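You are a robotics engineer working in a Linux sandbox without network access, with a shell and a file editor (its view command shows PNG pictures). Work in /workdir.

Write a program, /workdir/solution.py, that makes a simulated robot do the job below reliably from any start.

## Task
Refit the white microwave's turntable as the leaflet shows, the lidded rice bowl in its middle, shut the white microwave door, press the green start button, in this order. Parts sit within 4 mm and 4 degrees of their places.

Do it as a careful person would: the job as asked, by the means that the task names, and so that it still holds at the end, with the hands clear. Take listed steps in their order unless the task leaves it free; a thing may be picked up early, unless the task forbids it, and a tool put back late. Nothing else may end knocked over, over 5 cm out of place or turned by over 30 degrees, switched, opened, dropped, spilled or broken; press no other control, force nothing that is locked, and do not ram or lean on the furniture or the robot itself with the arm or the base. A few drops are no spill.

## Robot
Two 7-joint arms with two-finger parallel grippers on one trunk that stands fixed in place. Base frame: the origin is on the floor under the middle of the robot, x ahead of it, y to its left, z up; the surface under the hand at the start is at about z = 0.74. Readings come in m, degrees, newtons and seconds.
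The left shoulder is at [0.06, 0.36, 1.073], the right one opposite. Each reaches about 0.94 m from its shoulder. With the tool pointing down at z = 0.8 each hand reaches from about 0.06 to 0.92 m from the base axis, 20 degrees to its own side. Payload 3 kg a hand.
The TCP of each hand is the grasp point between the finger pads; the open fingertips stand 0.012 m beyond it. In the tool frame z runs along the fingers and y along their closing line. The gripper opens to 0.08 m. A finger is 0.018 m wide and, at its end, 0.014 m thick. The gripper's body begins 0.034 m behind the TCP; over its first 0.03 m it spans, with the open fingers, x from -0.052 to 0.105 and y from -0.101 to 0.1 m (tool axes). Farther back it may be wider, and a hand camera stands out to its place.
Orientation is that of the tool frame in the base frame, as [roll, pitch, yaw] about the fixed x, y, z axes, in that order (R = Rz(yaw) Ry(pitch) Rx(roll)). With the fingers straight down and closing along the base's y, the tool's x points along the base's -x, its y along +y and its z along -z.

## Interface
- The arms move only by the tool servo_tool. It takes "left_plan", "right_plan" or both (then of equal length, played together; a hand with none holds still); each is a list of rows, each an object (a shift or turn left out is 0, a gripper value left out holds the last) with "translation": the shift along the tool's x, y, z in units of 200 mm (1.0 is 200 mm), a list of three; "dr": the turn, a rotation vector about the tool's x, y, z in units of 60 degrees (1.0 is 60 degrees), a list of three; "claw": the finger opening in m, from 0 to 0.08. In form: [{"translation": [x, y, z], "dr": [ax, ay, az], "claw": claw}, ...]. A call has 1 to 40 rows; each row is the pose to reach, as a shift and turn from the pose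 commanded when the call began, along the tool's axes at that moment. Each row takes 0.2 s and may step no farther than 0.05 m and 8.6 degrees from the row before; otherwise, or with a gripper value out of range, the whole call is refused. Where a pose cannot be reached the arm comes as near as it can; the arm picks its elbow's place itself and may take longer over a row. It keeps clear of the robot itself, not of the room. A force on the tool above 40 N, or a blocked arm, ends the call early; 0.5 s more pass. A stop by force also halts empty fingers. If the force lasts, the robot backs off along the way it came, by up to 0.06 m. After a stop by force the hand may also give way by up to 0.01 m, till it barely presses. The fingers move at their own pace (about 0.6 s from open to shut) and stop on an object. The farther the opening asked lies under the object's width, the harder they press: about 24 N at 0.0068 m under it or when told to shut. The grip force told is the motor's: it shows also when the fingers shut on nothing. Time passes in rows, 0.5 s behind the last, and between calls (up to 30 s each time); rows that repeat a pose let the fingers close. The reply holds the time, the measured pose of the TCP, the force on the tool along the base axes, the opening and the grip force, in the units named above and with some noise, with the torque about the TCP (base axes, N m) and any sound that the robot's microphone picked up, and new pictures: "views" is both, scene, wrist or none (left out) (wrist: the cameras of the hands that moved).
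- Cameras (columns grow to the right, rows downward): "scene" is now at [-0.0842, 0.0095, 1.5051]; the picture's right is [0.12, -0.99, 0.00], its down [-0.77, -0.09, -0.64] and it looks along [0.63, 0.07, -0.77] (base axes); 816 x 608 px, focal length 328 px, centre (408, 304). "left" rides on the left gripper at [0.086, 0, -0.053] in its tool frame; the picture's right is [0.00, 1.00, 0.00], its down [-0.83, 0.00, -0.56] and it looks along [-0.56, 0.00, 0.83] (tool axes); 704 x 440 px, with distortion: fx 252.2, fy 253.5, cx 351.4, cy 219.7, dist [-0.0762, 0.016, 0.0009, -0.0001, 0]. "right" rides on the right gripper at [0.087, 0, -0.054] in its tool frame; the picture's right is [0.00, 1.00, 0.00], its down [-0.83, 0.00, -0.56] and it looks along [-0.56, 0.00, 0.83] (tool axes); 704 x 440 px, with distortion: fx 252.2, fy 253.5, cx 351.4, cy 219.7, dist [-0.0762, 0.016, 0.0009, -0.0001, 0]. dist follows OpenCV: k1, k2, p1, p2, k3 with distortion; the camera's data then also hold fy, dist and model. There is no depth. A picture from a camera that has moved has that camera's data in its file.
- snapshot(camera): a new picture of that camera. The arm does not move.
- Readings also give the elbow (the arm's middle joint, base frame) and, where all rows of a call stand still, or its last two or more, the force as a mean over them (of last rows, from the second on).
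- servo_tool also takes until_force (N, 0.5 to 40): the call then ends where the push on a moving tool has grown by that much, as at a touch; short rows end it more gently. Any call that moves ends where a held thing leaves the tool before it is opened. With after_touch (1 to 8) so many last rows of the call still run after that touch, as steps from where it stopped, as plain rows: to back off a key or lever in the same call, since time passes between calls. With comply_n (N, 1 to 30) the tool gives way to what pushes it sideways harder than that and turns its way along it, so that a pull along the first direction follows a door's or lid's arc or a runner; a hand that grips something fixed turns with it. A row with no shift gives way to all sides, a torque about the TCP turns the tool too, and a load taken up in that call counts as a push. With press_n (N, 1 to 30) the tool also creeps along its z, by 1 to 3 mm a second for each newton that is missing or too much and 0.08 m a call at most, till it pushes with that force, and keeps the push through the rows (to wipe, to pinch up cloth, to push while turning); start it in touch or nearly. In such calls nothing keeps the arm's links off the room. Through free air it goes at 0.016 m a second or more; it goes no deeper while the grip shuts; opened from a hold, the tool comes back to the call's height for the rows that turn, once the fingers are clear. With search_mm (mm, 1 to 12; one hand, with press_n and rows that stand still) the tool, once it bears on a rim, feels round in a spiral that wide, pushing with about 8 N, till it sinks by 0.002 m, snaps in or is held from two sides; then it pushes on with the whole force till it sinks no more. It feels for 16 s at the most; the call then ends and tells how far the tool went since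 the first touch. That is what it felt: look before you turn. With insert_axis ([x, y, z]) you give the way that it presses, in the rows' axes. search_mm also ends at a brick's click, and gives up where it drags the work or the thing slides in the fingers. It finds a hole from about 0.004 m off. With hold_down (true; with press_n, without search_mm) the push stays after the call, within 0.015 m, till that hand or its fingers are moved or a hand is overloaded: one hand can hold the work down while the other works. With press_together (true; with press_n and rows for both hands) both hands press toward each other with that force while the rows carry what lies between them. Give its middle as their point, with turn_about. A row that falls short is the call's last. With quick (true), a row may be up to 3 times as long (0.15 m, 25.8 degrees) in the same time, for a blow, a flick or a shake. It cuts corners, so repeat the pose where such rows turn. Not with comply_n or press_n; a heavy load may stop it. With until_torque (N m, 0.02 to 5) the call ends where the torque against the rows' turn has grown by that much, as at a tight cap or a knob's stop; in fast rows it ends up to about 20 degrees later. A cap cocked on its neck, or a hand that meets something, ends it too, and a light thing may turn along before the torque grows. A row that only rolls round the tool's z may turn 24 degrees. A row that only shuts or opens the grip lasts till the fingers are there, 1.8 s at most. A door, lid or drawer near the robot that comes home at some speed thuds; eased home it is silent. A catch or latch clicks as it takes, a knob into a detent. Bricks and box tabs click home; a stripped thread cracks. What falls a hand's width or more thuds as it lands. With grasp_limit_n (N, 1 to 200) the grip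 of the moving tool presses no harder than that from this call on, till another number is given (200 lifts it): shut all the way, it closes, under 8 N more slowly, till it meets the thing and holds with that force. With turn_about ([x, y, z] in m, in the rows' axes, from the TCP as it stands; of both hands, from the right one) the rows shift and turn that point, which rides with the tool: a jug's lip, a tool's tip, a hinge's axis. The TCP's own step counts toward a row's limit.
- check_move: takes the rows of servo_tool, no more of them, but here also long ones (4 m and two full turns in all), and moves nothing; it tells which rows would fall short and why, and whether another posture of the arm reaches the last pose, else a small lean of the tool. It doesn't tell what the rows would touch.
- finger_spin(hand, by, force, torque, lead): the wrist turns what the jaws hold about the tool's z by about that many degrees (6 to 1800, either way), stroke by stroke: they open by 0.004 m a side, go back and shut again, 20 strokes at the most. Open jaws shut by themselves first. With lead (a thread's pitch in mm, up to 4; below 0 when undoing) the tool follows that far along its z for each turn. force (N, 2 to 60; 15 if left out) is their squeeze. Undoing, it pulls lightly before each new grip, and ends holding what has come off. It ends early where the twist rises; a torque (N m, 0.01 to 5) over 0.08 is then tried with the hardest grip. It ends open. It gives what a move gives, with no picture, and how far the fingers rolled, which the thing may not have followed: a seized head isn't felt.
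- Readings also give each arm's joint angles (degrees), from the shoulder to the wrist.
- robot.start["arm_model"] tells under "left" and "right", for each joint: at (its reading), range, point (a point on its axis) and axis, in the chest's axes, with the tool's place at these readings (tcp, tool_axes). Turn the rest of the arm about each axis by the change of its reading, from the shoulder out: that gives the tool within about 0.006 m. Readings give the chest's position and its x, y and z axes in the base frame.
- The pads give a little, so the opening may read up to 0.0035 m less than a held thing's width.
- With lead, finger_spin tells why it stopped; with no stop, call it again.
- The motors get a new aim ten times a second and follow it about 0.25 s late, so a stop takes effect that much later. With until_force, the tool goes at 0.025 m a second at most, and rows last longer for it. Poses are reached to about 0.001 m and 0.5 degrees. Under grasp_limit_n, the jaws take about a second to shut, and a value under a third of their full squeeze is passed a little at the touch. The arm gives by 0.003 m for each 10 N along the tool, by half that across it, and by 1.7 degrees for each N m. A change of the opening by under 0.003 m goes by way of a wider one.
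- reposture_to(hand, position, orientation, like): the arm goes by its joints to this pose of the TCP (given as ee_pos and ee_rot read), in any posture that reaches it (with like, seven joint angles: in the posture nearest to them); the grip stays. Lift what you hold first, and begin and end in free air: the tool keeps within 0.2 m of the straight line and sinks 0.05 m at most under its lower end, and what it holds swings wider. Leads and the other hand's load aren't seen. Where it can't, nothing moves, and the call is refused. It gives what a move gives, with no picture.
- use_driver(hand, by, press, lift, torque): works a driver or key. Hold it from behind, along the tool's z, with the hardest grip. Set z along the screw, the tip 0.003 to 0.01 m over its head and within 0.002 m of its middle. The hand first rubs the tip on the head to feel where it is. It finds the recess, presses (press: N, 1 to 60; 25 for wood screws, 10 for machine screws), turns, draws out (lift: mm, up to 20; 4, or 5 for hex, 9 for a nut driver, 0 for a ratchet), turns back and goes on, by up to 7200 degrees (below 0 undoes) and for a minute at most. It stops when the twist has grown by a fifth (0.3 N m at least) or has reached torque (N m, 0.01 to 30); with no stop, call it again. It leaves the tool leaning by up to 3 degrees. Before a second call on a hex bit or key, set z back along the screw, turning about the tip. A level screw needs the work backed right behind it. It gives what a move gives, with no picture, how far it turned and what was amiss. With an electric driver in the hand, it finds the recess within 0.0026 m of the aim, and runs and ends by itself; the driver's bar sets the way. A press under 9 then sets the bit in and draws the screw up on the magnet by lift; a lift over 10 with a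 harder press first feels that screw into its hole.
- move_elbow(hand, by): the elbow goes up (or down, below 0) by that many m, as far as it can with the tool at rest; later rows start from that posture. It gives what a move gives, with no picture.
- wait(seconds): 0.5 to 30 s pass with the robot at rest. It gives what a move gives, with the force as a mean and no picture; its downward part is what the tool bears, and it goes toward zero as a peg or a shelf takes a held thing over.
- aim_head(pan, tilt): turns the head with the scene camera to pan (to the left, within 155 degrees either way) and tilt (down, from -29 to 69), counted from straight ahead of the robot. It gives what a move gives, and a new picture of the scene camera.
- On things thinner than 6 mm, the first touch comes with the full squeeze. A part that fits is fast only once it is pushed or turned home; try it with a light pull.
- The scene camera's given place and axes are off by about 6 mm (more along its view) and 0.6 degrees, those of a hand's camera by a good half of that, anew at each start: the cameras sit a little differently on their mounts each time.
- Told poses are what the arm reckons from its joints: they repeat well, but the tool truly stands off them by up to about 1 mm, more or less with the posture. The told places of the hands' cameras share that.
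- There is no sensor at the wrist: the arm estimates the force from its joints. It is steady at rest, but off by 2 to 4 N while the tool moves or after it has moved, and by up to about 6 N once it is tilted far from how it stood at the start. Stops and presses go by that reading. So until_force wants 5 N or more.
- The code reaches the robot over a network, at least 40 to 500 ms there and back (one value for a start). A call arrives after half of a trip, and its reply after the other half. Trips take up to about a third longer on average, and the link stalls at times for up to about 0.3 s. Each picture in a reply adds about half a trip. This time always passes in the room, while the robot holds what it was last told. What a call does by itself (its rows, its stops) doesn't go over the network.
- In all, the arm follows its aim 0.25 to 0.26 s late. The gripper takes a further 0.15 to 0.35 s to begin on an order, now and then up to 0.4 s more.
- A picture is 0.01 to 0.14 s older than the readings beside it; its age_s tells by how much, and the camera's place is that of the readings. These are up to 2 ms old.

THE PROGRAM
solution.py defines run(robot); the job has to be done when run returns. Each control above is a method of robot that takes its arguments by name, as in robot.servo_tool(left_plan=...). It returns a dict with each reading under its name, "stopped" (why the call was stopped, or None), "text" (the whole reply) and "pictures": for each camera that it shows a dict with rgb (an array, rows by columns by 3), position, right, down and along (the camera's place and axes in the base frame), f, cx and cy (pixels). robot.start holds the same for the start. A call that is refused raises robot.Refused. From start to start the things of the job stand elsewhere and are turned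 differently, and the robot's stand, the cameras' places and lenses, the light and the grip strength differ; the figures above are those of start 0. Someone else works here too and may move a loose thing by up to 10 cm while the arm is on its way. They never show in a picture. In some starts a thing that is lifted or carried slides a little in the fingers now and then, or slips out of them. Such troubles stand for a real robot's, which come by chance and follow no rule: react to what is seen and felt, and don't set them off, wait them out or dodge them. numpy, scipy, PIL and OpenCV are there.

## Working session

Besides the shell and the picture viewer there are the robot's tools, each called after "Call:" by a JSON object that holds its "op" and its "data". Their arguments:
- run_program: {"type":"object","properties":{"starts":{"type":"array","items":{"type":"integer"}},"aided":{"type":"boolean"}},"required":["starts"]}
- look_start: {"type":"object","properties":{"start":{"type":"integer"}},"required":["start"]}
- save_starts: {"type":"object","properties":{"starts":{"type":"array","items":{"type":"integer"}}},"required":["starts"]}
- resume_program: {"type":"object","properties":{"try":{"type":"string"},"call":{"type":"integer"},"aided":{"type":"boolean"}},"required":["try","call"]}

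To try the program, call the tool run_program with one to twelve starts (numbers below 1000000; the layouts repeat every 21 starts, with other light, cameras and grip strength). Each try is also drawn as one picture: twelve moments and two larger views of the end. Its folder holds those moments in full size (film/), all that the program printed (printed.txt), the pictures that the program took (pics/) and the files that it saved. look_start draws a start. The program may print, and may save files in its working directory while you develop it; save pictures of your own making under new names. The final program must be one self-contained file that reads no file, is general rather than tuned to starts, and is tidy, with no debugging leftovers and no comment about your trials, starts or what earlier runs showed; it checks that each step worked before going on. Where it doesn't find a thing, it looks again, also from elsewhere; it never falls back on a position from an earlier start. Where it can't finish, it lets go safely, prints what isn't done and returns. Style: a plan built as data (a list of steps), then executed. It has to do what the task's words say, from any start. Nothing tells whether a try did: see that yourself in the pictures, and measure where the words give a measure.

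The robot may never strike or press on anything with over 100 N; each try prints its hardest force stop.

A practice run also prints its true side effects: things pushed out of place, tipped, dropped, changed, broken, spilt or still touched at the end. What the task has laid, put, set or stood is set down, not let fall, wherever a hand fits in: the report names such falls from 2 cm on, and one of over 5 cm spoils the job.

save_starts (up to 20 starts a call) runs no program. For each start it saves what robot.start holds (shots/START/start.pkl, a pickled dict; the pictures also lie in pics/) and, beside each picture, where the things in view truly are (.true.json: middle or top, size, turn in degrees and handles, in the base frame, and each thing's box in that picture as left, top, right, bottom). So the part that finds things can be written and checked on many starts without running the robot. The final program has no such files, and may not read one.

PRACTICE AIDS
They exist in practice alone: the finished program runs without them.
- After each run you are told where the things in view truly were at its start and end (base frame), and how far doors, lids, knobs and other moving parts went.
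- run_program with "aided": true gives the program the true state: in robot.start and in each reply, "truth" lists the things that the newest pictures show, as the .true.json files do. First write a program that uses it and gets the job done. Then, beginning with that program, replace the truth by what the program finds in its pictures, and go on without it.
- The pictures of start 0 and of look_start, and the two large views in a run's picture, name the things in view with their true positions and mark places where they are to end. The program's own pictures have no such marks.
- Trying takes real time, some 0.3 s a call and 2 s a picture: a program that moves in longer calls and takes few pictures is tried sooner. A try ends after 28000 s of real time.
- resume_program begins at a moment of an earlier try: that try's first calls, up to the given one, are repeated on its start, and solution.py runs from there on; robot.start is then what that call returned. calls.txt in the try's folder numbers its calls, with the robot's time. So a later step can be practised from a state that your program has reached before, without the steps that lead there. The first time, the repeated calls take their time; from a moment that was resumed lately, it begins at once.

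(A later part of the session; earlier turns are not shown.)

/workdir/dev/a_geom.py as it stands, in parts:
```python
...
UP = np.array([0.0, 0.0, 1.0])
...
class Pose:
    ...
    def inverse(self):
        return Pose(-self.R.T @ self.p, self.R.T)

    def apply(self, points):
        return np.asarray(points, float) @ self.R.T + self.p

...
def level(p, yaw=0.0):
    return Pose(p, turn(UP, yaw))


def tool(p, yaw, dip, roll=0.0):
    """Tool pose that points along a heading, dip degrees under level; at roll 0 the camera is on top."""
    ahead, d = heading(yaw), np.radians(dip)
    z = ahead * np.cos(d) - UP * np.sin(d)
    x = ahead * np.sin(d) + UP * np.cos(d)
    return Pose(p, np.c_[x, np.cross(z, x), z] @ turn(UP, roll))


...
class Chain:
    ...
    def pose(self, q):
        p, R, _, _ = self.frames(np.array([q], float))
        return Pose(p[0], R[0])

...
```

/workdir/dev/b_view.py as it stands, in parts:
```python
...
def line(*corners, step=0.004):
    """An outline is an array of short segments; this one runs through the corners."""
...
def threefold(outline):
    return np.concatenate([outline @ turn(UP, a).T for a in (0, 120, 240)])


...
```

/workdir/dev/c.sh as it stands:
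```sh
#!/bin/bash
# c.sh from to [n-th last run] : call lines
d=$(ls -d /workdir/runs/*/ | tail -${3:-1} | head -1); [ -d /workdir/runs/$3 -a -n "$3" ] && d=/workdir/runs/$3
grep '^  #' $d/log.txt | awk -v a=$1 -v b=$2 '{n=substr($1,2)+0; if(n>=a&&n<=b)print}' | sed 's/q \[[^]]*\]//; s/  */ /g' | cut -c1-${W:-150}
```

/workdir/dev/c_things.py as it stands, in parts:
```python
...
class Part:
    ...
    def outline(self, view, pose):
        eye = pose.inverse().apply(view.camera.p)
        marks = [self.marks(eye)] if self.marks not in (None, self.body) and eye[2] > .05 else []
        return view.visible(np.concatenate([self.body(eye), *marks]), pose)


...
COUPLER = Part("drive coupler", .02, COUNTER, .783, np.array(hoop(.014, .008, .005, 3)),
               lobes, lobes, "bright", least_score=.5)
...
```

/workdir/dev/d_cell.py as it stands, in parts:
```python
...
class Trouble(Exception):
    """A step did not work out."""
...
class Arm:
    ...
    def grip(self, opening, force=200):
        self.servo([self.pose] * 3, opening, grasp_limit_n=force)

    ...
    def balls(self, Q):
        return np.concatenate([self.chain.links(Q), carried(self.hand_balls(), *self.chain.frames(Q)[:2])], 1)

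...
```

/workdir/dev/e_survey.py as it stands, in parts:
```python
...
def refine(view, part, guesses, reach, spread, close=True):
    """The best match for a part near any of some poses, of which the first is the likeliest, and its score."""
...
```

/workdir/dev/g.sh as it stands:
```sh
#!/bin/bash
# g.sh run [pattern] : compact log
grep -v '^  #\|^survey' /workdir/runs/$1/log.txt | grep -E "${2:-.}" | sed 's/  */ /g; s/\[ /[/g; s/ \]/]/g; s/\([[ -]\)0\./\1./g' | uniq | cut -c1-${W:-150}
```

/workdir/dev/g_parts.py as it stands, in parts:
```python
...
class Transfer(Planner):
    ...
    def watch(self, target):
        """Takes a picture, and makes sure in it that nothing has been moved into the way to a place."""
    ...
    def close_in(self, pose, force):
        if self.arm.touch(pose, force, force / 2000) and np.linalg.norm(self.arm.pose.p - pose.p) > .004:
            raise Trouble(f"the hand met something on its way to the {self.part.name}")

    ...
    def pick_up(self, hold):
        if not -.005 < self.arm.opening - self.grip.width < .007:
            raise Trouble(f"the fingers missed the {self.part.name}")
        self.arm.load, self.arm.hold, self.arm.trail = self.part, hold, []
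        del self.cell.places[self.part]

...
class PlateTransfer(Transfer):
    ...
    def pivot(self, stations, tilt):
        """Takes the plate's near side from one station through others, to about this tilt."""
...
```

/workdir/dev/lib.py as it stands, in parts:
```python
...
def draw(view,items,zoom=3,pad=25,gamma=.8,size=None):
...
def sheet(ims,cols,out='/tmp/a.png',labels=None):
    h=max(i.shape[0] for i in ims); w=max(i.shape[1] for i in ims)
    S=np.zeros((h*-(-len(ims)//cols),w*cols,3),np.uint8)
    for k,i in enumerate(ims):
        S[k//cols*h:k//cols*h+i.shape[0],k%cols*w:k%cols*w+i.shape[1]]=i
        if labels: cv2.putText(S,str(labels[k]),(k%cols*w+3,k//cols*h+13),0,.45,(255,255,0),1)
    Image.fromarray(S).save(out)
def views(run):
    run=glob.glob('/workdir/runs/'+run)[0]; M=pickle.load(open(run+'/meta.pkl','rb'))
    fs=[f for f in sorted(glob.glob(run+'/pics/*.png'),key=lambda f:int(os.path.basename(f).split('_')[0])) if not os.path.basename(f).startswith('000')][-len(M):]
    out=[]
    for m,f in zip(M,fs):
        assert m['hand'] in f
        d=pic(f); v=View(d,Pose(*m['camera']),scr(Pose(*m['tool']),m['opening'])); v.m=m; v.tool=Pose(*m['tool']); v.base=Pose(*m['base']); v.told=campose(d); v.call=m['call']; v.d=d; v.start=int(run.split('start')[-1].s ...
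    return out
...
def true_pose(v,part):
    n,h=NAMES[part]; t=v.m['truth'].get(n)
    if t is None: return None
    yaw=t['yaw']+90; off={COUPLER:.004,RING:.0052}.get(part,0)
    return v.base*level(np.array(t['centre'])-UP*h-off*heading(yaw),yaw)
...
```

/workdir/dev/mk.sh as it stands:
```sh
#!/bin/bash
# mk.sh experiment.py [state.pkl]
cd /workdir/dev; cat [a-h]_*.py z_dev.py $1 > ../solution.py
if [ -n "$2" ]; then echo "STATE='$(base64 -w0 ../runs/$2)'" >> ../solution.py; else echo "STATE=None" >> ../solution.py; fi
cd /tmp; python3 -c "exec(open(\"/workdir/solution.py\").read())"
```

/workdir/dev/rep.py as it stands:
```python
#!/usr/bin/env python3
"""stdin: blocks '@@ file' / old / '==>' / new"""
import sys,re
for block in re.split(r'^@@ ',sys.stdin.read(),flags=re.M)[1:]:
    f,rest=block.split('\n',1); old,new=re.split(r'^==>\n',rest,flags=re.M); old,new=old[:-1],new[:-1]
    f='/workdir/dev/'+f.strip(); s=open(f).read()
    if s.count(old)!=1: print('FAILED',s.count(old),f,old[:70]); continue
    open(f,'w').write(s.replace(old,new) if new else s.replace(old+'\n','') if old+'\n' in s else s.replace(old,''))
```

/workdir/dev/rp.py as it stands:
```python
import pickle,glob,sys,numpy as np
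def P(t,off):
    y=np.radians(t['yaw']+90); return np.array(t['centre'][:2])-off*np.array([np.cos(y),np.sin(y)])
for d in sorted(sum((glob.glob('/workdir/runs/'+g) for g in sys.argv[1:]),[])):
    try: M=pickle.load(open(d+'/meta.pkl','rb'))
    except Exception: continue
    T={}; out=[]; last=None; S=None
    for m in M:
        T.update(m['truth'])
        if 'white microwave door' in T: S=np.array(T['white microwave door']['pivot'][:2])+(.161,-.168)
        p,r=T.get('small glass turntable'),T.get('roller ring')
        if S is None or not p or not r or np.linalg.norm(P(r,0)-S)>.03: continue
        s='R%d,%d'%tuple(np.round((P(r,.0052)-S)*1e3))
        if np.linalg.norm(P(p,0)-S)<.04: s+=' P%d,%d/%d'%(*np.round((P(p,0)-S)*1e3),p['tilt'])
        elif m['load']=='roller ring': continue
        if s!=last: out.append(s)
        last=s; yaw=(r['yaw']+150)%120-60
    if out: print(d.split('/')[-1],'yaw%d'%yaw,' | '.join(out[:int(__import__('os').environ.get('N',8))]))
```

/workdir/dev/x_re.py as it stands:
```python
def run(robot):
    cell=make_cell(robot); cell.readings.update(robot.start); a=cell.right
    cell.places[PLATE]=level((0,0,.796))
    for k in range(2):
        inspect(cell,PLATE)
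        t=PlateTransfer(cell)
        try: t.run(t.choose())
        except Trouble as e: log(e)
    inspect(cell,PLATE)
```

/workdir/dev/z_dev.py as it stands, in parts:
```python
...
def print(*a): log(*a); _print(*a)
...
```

```bash
cd /workdir/dev; N=30 python3 rp.py '044*'; ./g.sh 044_start11 '^[^ ]' | cut -c1-90
```

```text
044_start11 yaw-19 R1,4 P-1,-1/0 | R0,3 P5,-2/5 | R-7,3 P2,-1/0 | R-8,3 P7,-3/5 | R-9,4 P14,-9/4
inspect roller ring [.0019 .0035 .782] -22 .31 ERR [1.4 -1.2 -.1] -0 true [. .005 .782] ya
inspect glass turntable [-. -.0002 .796] 34 .43 ERR [1.7 . -.1] 1 true [-.002 -. .796] yaw
confirm [-.0014 .0005 .] .44 ERR [.3 .5 -.1] 0 true [-.002 -. .796] yaw 33 tilt 0
load [.0038 .0011 .0013] tilt 4.4 .32 ERR [-35.6 9.7 5.5] 3 true [.004 -.001 .803] yaw 33 
load [-.0005 .0105 .0017] tilt 5.0 .34 ERR [-36. 20.2 7.2] 5 true [.004 -.001 .803] yaw 33
the right arm did not get through: stopped in row 20 (right hand): the force on the tool p
inspect roller ring [-.005 .006 .782] -18 .25 ERR [2.6 2.5 -.1] 1 true [-.008 .003 .782] y
inspect glass turntable [.002 -.0001 .796] 34 .43 ERR [.7 .1 -.1] 0 true [.001 -. .796] ya
confirm [.0001 .0002 .] .41 ERR [.8 .2 -.1] 2 true [.001 -. .796] yaw 33 tilt 0
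load [.0041 -.0002 -.0003] tilt 3.9 .29 ERR [-35. 6. 3.6] 4 true [.006 -.002 .803] yaw 32 
load [-.0004 -.0001 -.0004] tilt 3.7 .35 ERR [-35.4 5.9 3.2] 3 true [.006 -.002 .803] yaw 
the right arm did not get through: out of reach
inspect roller ring [-.009 .0037 .782] -31 .29 ERR [.7 -.8 -.1] -12 true [-.01 .004 .782] 
inspect glass turntable [.0123 -.0073 .8004] 15 .4 ERR [-.8 .7 -.7] -17 true [.013 -.008 .
```

```bash
cd /workdir/dev; cat > t19.py <<'E'
from lib import *
log=lambda *a:0
R=[]; ims=[]
for r in sorted(glob.glob('/workdir/runs/04[03]*')):
    for v in views(os.path.basename(r)):
        p=COUPLER; T=true_pose(v,p)
        if v.m['by'][1]!='confirm' or not T or T.p[2]>.75 or np.linalg.norm((T.p-v.tool.p)[:2])>.06: continue
        T=level(T.p*(1,1,0)+UP*.74,T.yaw); e=T.p+UP*.011-v.camera.p; el=np.arctan2(-e[2],np.hypot(*e[:2])); u=e[:2]/np.hypot(*e[:2])
        P,s=refine(v,p,[T],.01,(.003,.003,0,0,0,2)); d=(P.p-T.p)[:2]@u
        R.append((np.degrees(el),d*1e3,d*1e3*np.tan(el),v.tool.R[2,0]<0,v.m['hand']=='left'))
        if el<.5 and len(ims)<8: ims.append(draw(v,[(p.outline(v,P),P),(p.outline(v,T),T)],size=(300,200),pad=15))
R=np.array(R)
for h in (0,1):
  for up in (0,1):
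    for lo,hi in ((0,20),(20,35),(35,55),(55,91)):
        Y=R[(R[:,0]>=lo)&(R[:,0]<hi)&(R[:,3]==up)&(R[:,4]==h)]
        if len(Y): print('left' if h else 'right','under' if up else 'top',lo,hi,len(Y),Y[:,1:3].mean(0).round(1),Y[:,1:3].std(0).round(1))
sheet(ims,4)
E
python3 t19.py
```

```text
right top 35 55 3 [-0.9 -1. ] [1.3 1.5]
right top 55 91 33 [-0.  -3.8] [ 0.5 14.4]
right under 0 20 6 [4.  1.1] [1.7 0.4]
right under 20 35 11 [3.  1.5] [1.4 0.6]
left top 55 91 14 [ -1.2 -18.2] [ 1.2 26.3]
left under 0 20 3 [2.2 0.4] [0.5 0.1]
left under 20 35 4 [1.2 0.5] [0.6 0.3]
```

View /tmp/a.png

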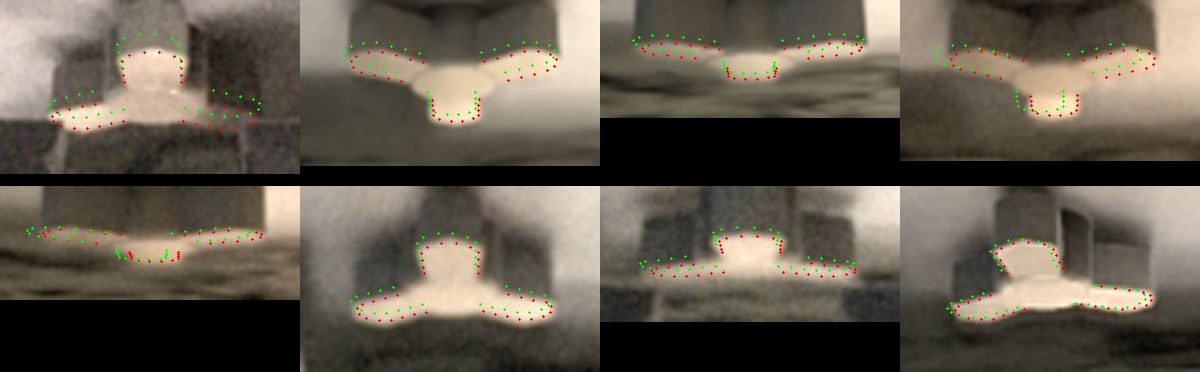

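```bash
cd /workdir/dev; python3 rep.py <<'E'
@@ c_things.py
    return threefold(line((7, -4.3, 11), (17, -4.3, 11), (19.4, 0, 11), (17, 4.3, 11), (7, 4.3, 11), step=2.5) / 1000)
==>
    corners = [(x, y, 11.7) for x, y in ((7, -4.3), (17, -4.3), (19.4, 0), (17, 4.3), (7, 4.3))]
    return threefold(line(*corners, step=2.5) / 1000)
@@ g_parts.py
        """Looks at the part from close by and gives its exact place."""
        seen, score = refine(self.watch(place), self.part, [place], .01, (.003, .003, 0, 0, 0, 2))
==>
        """Looks at the part from close by and gives its exact place; a grazing view counts for little."""
        view = self.watch(place)
        seen, score = refine(view, self.part, [place], .01, (.003, .003, 0, 0, 0, 2))
@@ g_parts.py
            raise Trouble(f"the {self.part.name} is no longer where it was")
        return seen
==>
            raise Trouble(f"the {self.part.name} is no longer where it was")
        sight = view.camera.p - place.apply(self.part.balls[:, :3].mean(0))
        return seen + (place.p - seen.p) * max(0, 1 - 2.5 * sight[2] ** 2 / (sight @ sight))
@@ g_parts.py
        self.close_in(place * grip.pose, 6)
        arm.grip(0)
==>
        self.close_in(place * grip.pose, 6)
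        arm.grip(0, 200 if grip.enters else 16)
@@ g_parts.py
        self.pick_up(grip.pose.inverse())
        if self.within:
            return self.pivot(self.LAY[:-4:-1], 7)
==>
        self.pick_up(arm.pose.inverse() * (place + (.005, 0, 0)) if self.within else grip.pose.inverse())
        if self.within:
            return self.pivot(self.LAY[:-4:-1], 6)
E
./mk.sh x_re.py 043_start11/state_3.pkl; sed -i 's/^d=.*/d=\/workdir\/runs\/$3/' c.sh
```

```text
(no output)
```

Call:
{"op": "resume_program", "data": {"try": "043_start11", "call": 214, "aided": true}}

```text
start 11: the program ran to its end; ended at 692 s after 46 calls; force stops 0; side effects: none; picture: runs/045_start11/film.png
truly, at the start (base frame, m): roller ring middle [0.526, 0.022, 0.747], turned -92.0 degrees; small glass turntable middle [0.674, -0.477, 0.784], turned -84.0 degrees; bowl of lemon rice middle [0.492, -0.174, 0.767], turned -90.0 degrees; splatter lid middle [0.552, -0.315, 0.758], turned -84.0 degrees; drive coupler middle [0.598, -0.125, 0.746], turned -71.0 degrees; white microwave door middle [0.452, 0.115, 0.89], turned to 90.0 degrees (shut 0.0, open 90.0); green start button middle [0.616, -0.285, 0.812], slid to -0.0 (shut 0.0, open 0.003); white microwave time dial middle [0.609, -0.263, 0.89], turned to 0.0 degrees (shut 0.0, open 300.0); turntable leaflet middle [0.784, -0.106, 1.153], turned -92.0 degrees; red stop button middle [0.616, -0.241, 0.812], slid to -0.0 (shut 0.0, open 0.003); drying stand middle [0.674, -0.477, 0.76], turned -84.0 degrees
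truly, at the end (base frame, m): roller ring middle [0.778, -0.039, 0.789], turned -112.0 degrees; small glass turntable middle [0.777, -0.042, 0.8], turned -56.0 degrees; bowl of lemon rice middle [0.441, -0.279, 0.767], turned -88.0 degrees; splatter lid middle [0.552, -0.315, 0.758], turned -84.0 degrees; drive coupler middle [0.784, -0.038, 0.789], turned -58.0 degrees; white microwave door middle [0.452, 0.115, 0.89], turned to 90.0 degrees (shut 0.0, open 90.0); green start button middle [0.616, -0.285, 0.812], slid to -0.0 (shut 0.0, open 0.003); red stop button middle [0.616, -0.241, 0.812], slid to -0.0 (shut 0.0, open 0.003); white microwave time dial middle [0.609, -0.263, 0.89], turned to 0.0 degrees (shut 0.0, open 300.0); turntable leaflet middle [0.784, -0.106, 1.153], turned -92.0 degrees; drying stand middle [0.672, -0.475, 0.76], turned -84.0 degrees
truly, parts that move: white microwave door turns from 0 (shut) to 90 (open) degrees: 90 at the start, 90 to 90 on the way, 90 at the end; green start button slides from 0 (shut) to 3 (open) mm: -0 at the start, -0 to -0 on the way, -0 at the end; white microwave time dial turns from 0 (shut) to 300 (open) degrees: 0 at the start, 0 to 0 on the way, 0 at the end; red stop button slides from 0 (shut) to 3 (open) mm: -0 at the start, -0 to -0 on the way, -0 at the end
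```

```bash
cd /workdir/dev; N=30 python3 rp.py '045*'; ./g.sh 045_start11 '^[^ ]' | cut -c1-70; ./c.sh 217 232 045_start11 | cut -c1-100
```

```text
045_start11 yaw-22 R1,4 P-1,-1/0 | R1,3 P6,-2/5 | R-3,4 P2,-1/5 | R-4,4 P2,-2/1 | R-5,4 P1,-2/1 | R-5,4 P1,-1/0 | R-5,4 P-3,-1/0 | R-6,3 P5,-4/5 | R-9,3 P2,-1/4 | R-9,3 P2,-1/0 | R-9,3 P-3,-3/0 | R-8,3 P-3,-3/0 | R-8,3 P-4,-2/0
inspect roller ring [.001 .0039 .782] -25 .27 ERR [.6 -.9 -.1] -3 true
inspect glass turntable [-.0004 .0001 .796] 35 .42 ERR [1.4 .2 -.1] 1 
confirm [-.0014 -.0003 .] .39 ERR [-. -. -.1] 1 true [-.002 -. .796] y
load [.0008 -.001 -.0041] tilt 4.7 .55 ERR [.3 .1 .9] 1 true [.005 -.0
load [-.0001 .0001 .] tilt 4.7 .57 ERR [.2 .2 .9] 1 true [.005 -.001 .
load [. -.0002 .0002] tilt 4.7 .57 ERR [-.4 -.6 .9] 1 true [.001 -. .8
load [.0002 . -.0042] tilt .7 .59 ERR [-.5 .5 .8] 1 true [.001 -.001 .
load [-.0001 . -.0001] tilt .6 .59 ERR [-.4 .5 .7] 0 true [. -.001 .79
load [-.0005 -.0001 .0005] tilt .4 .59 ERR [-.9 .2 .7] 0 true [. -. .7
inspect roller ring [-.0025 .0063 .782] -22 .28 ERR [3. 1.4 -.1] 1 tru
inspect glass turntable [-.0036 -.0003 .796] 29 .42 ERR [.1 -.2 -.1] -
confirm [.0002 .0002 .] .43 ERR [.4 . -.1] -3 true [-.004 -. .796] yaw
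load [.0025 -.0029 -.0053] tilt 4.7 .56 ERR [-.1 -.2 .3] -3 true [.004
load [-.0002 -.0001 -.] tilt 4.7 .56 ERR [-.2 -.3 .2] -4 true [.004 -.
load [-.0003 -.0003 .0003] tilt 4.4 .54 ERR [-.7 -.2 1.1] -4 true [.00
load [.0053 .0068 -.0047] tilt .5 .35 ERR [4.3 6.7 .5] -3 true [.001 -
load [-.0042 -.0039 .0001] tilt .4 .59 ERR [-.4 -.1 .6] -6 true [-.004
load [.0003 .0002 -.] tilt .4 .61 ERR [-.2 .1 .5] -6 true [-.004 -.002
inspect roller ring [-.0084 .0035 .782] -23 .3 ERR [.1 -.2 -.1] -1 tru
inspect glass turntable [-.0027 -.0011 .796] 34 .4 ERR [2. .1 -.1] -0 
 #217 r serv t612 [-0.1583 0.0258 0.8258] h-10 d35 F [-0.2 -0.6 1.3] o0.0800 g0 
 #219 r serv t616 [-0.1583 0.0257 0.8259] h-10 d35 F [ 0.2 -0.7 1. ] o0.0206 g0 
 #220 r serv t618 [-0.1336 0.0223 0.8125] h-9 d35 F [1.1 0.1 0.9] o0.0206 g0 
 #221 r serv t620 [-0.1117 0.0185 0.8123] h-9 d35 F [0. 0.1 0.3] o0.0206 g0 
 #222 r serv t622 [-0.1111 0.0189 0.8127] h-10 d35 F [0.8 0.5 1. ] o0.0049 g18 
 #223 r serv t625 [-0.1098 0.0188 0.8229] h-10 d27 F [ 0. 0.7 -2.6] o0.0067 g18 
 #226 r serv t628 [-0.1144 0.0192 0.8227] h-10 d27 F [ 0.4 0.8 -2.6] o0.0067 g18 
 #228 r serv t631 [-0.1152 0.0194 0.8088] h-10 d36 F [0.6 1.6 0.1] o0.0055 g18 
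 #230 r serv t633 [-0.1159 0.0195 0.8088] h-10 d36 F [0.9 1.2 0.4] o0.0055 g18 
 #232 r serv t635 [-0.116 0.0204 0.8082] h-10 d36 F [1.4 0.3 1.6] o0.0055 g19 
```

```bash
cd /workdir/dev && wc -l *.py && cat mk.sh g.sh s.sh c.sh
```

```text
   201 a_geom.py
   181 b_view.py
   115 c_things.py
   306 d_cell.py
   152 e_survey.py
   184 f_transfer.py
   440 g_parts.py
   142 h_job.py
   100 lib.py
    10 mont.py
    13 moves.py
     8 rep.py
    18 rp.py
    14 t1.py
    16 t10.py
    17 t11.py
    15 t12.py
    14 t13.py
    10 t14.py
    14 t15.py
    19 t16.py
     9 t17.py
    18 t18.py
    18 t19.py
    12 t2.py
    11 t3.py
    12 t4.py
    13 t5.py
    15 t6.py
    14 t7.py
    15 t8.py
    16 t9.py
     8 v.py
    16 x1.py
     7 x2.py
    15 x3.py
    15 x_main.py
    11 x_nudge.py
     9 x_re.py
    75 z_dev.py
  2298 total
#!/bin/bash
# mk.sh experiment.py [state.pkl]
cd /workdir/dev; cat [a-h]_*.py z_dev.py $1 > ../solution.py
if [ -n "$2" ]; then echo "STATE='$(base64 -w0 ../runs/$2)'" >> ../solution.py; else echo "STATE=None" >> ../solution.py; fi
cd /tmp; python3 -c "exec(open(\"/workdir/solution.py\").read())"
#!/bin/bash
# g.sh run [pattern] : compact log
grep -v '^  #\|^survey' /workdir/runs/$1/log.txt | grep -E "${2:-.}" | sed 's/  */ /g; s/\[ /[/g; s/ \]/]/g; s/\([[ -]\)0\./\1./g' | uniq | cut -c1-${W:-150}
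#!/bin/bash
# s.sh run 'step words' [pattern]: one step's log
sed -n "/^== .*$2/,/^STATE/p" /workdir/runs/$1/log.txt | grep -v '^survey' | grep -E "${3:-^[^ ]|^   }" | sed 's/q \[[^]]*\]//; s/  */ /g; s/\[ /[/g; s/ \]/]/g; s/\([[ -]\)0\./\1./g; s/; the commanded pose[^"'"'"']*//' | awk '/^ ring \[.*coupler/{print prev, $0; prev=""; next}{if(prev)print prev; prev=$0}END{print prev}' | uniq | cut -c1-${W:-165}
#!/bin/bash
# c.sh from to [n-th last run] : call lines
d=/workdir/runs/$3
grep '^  #' $d/log.txt | awk -v a=$1 -v b=$2 '{n=substr($1,2)+0; if(n>=a&&n<=b)print}' | sed 's/q \[[^]]*\]//; s/  */ /g' | cut -c1-${W:-150}
```

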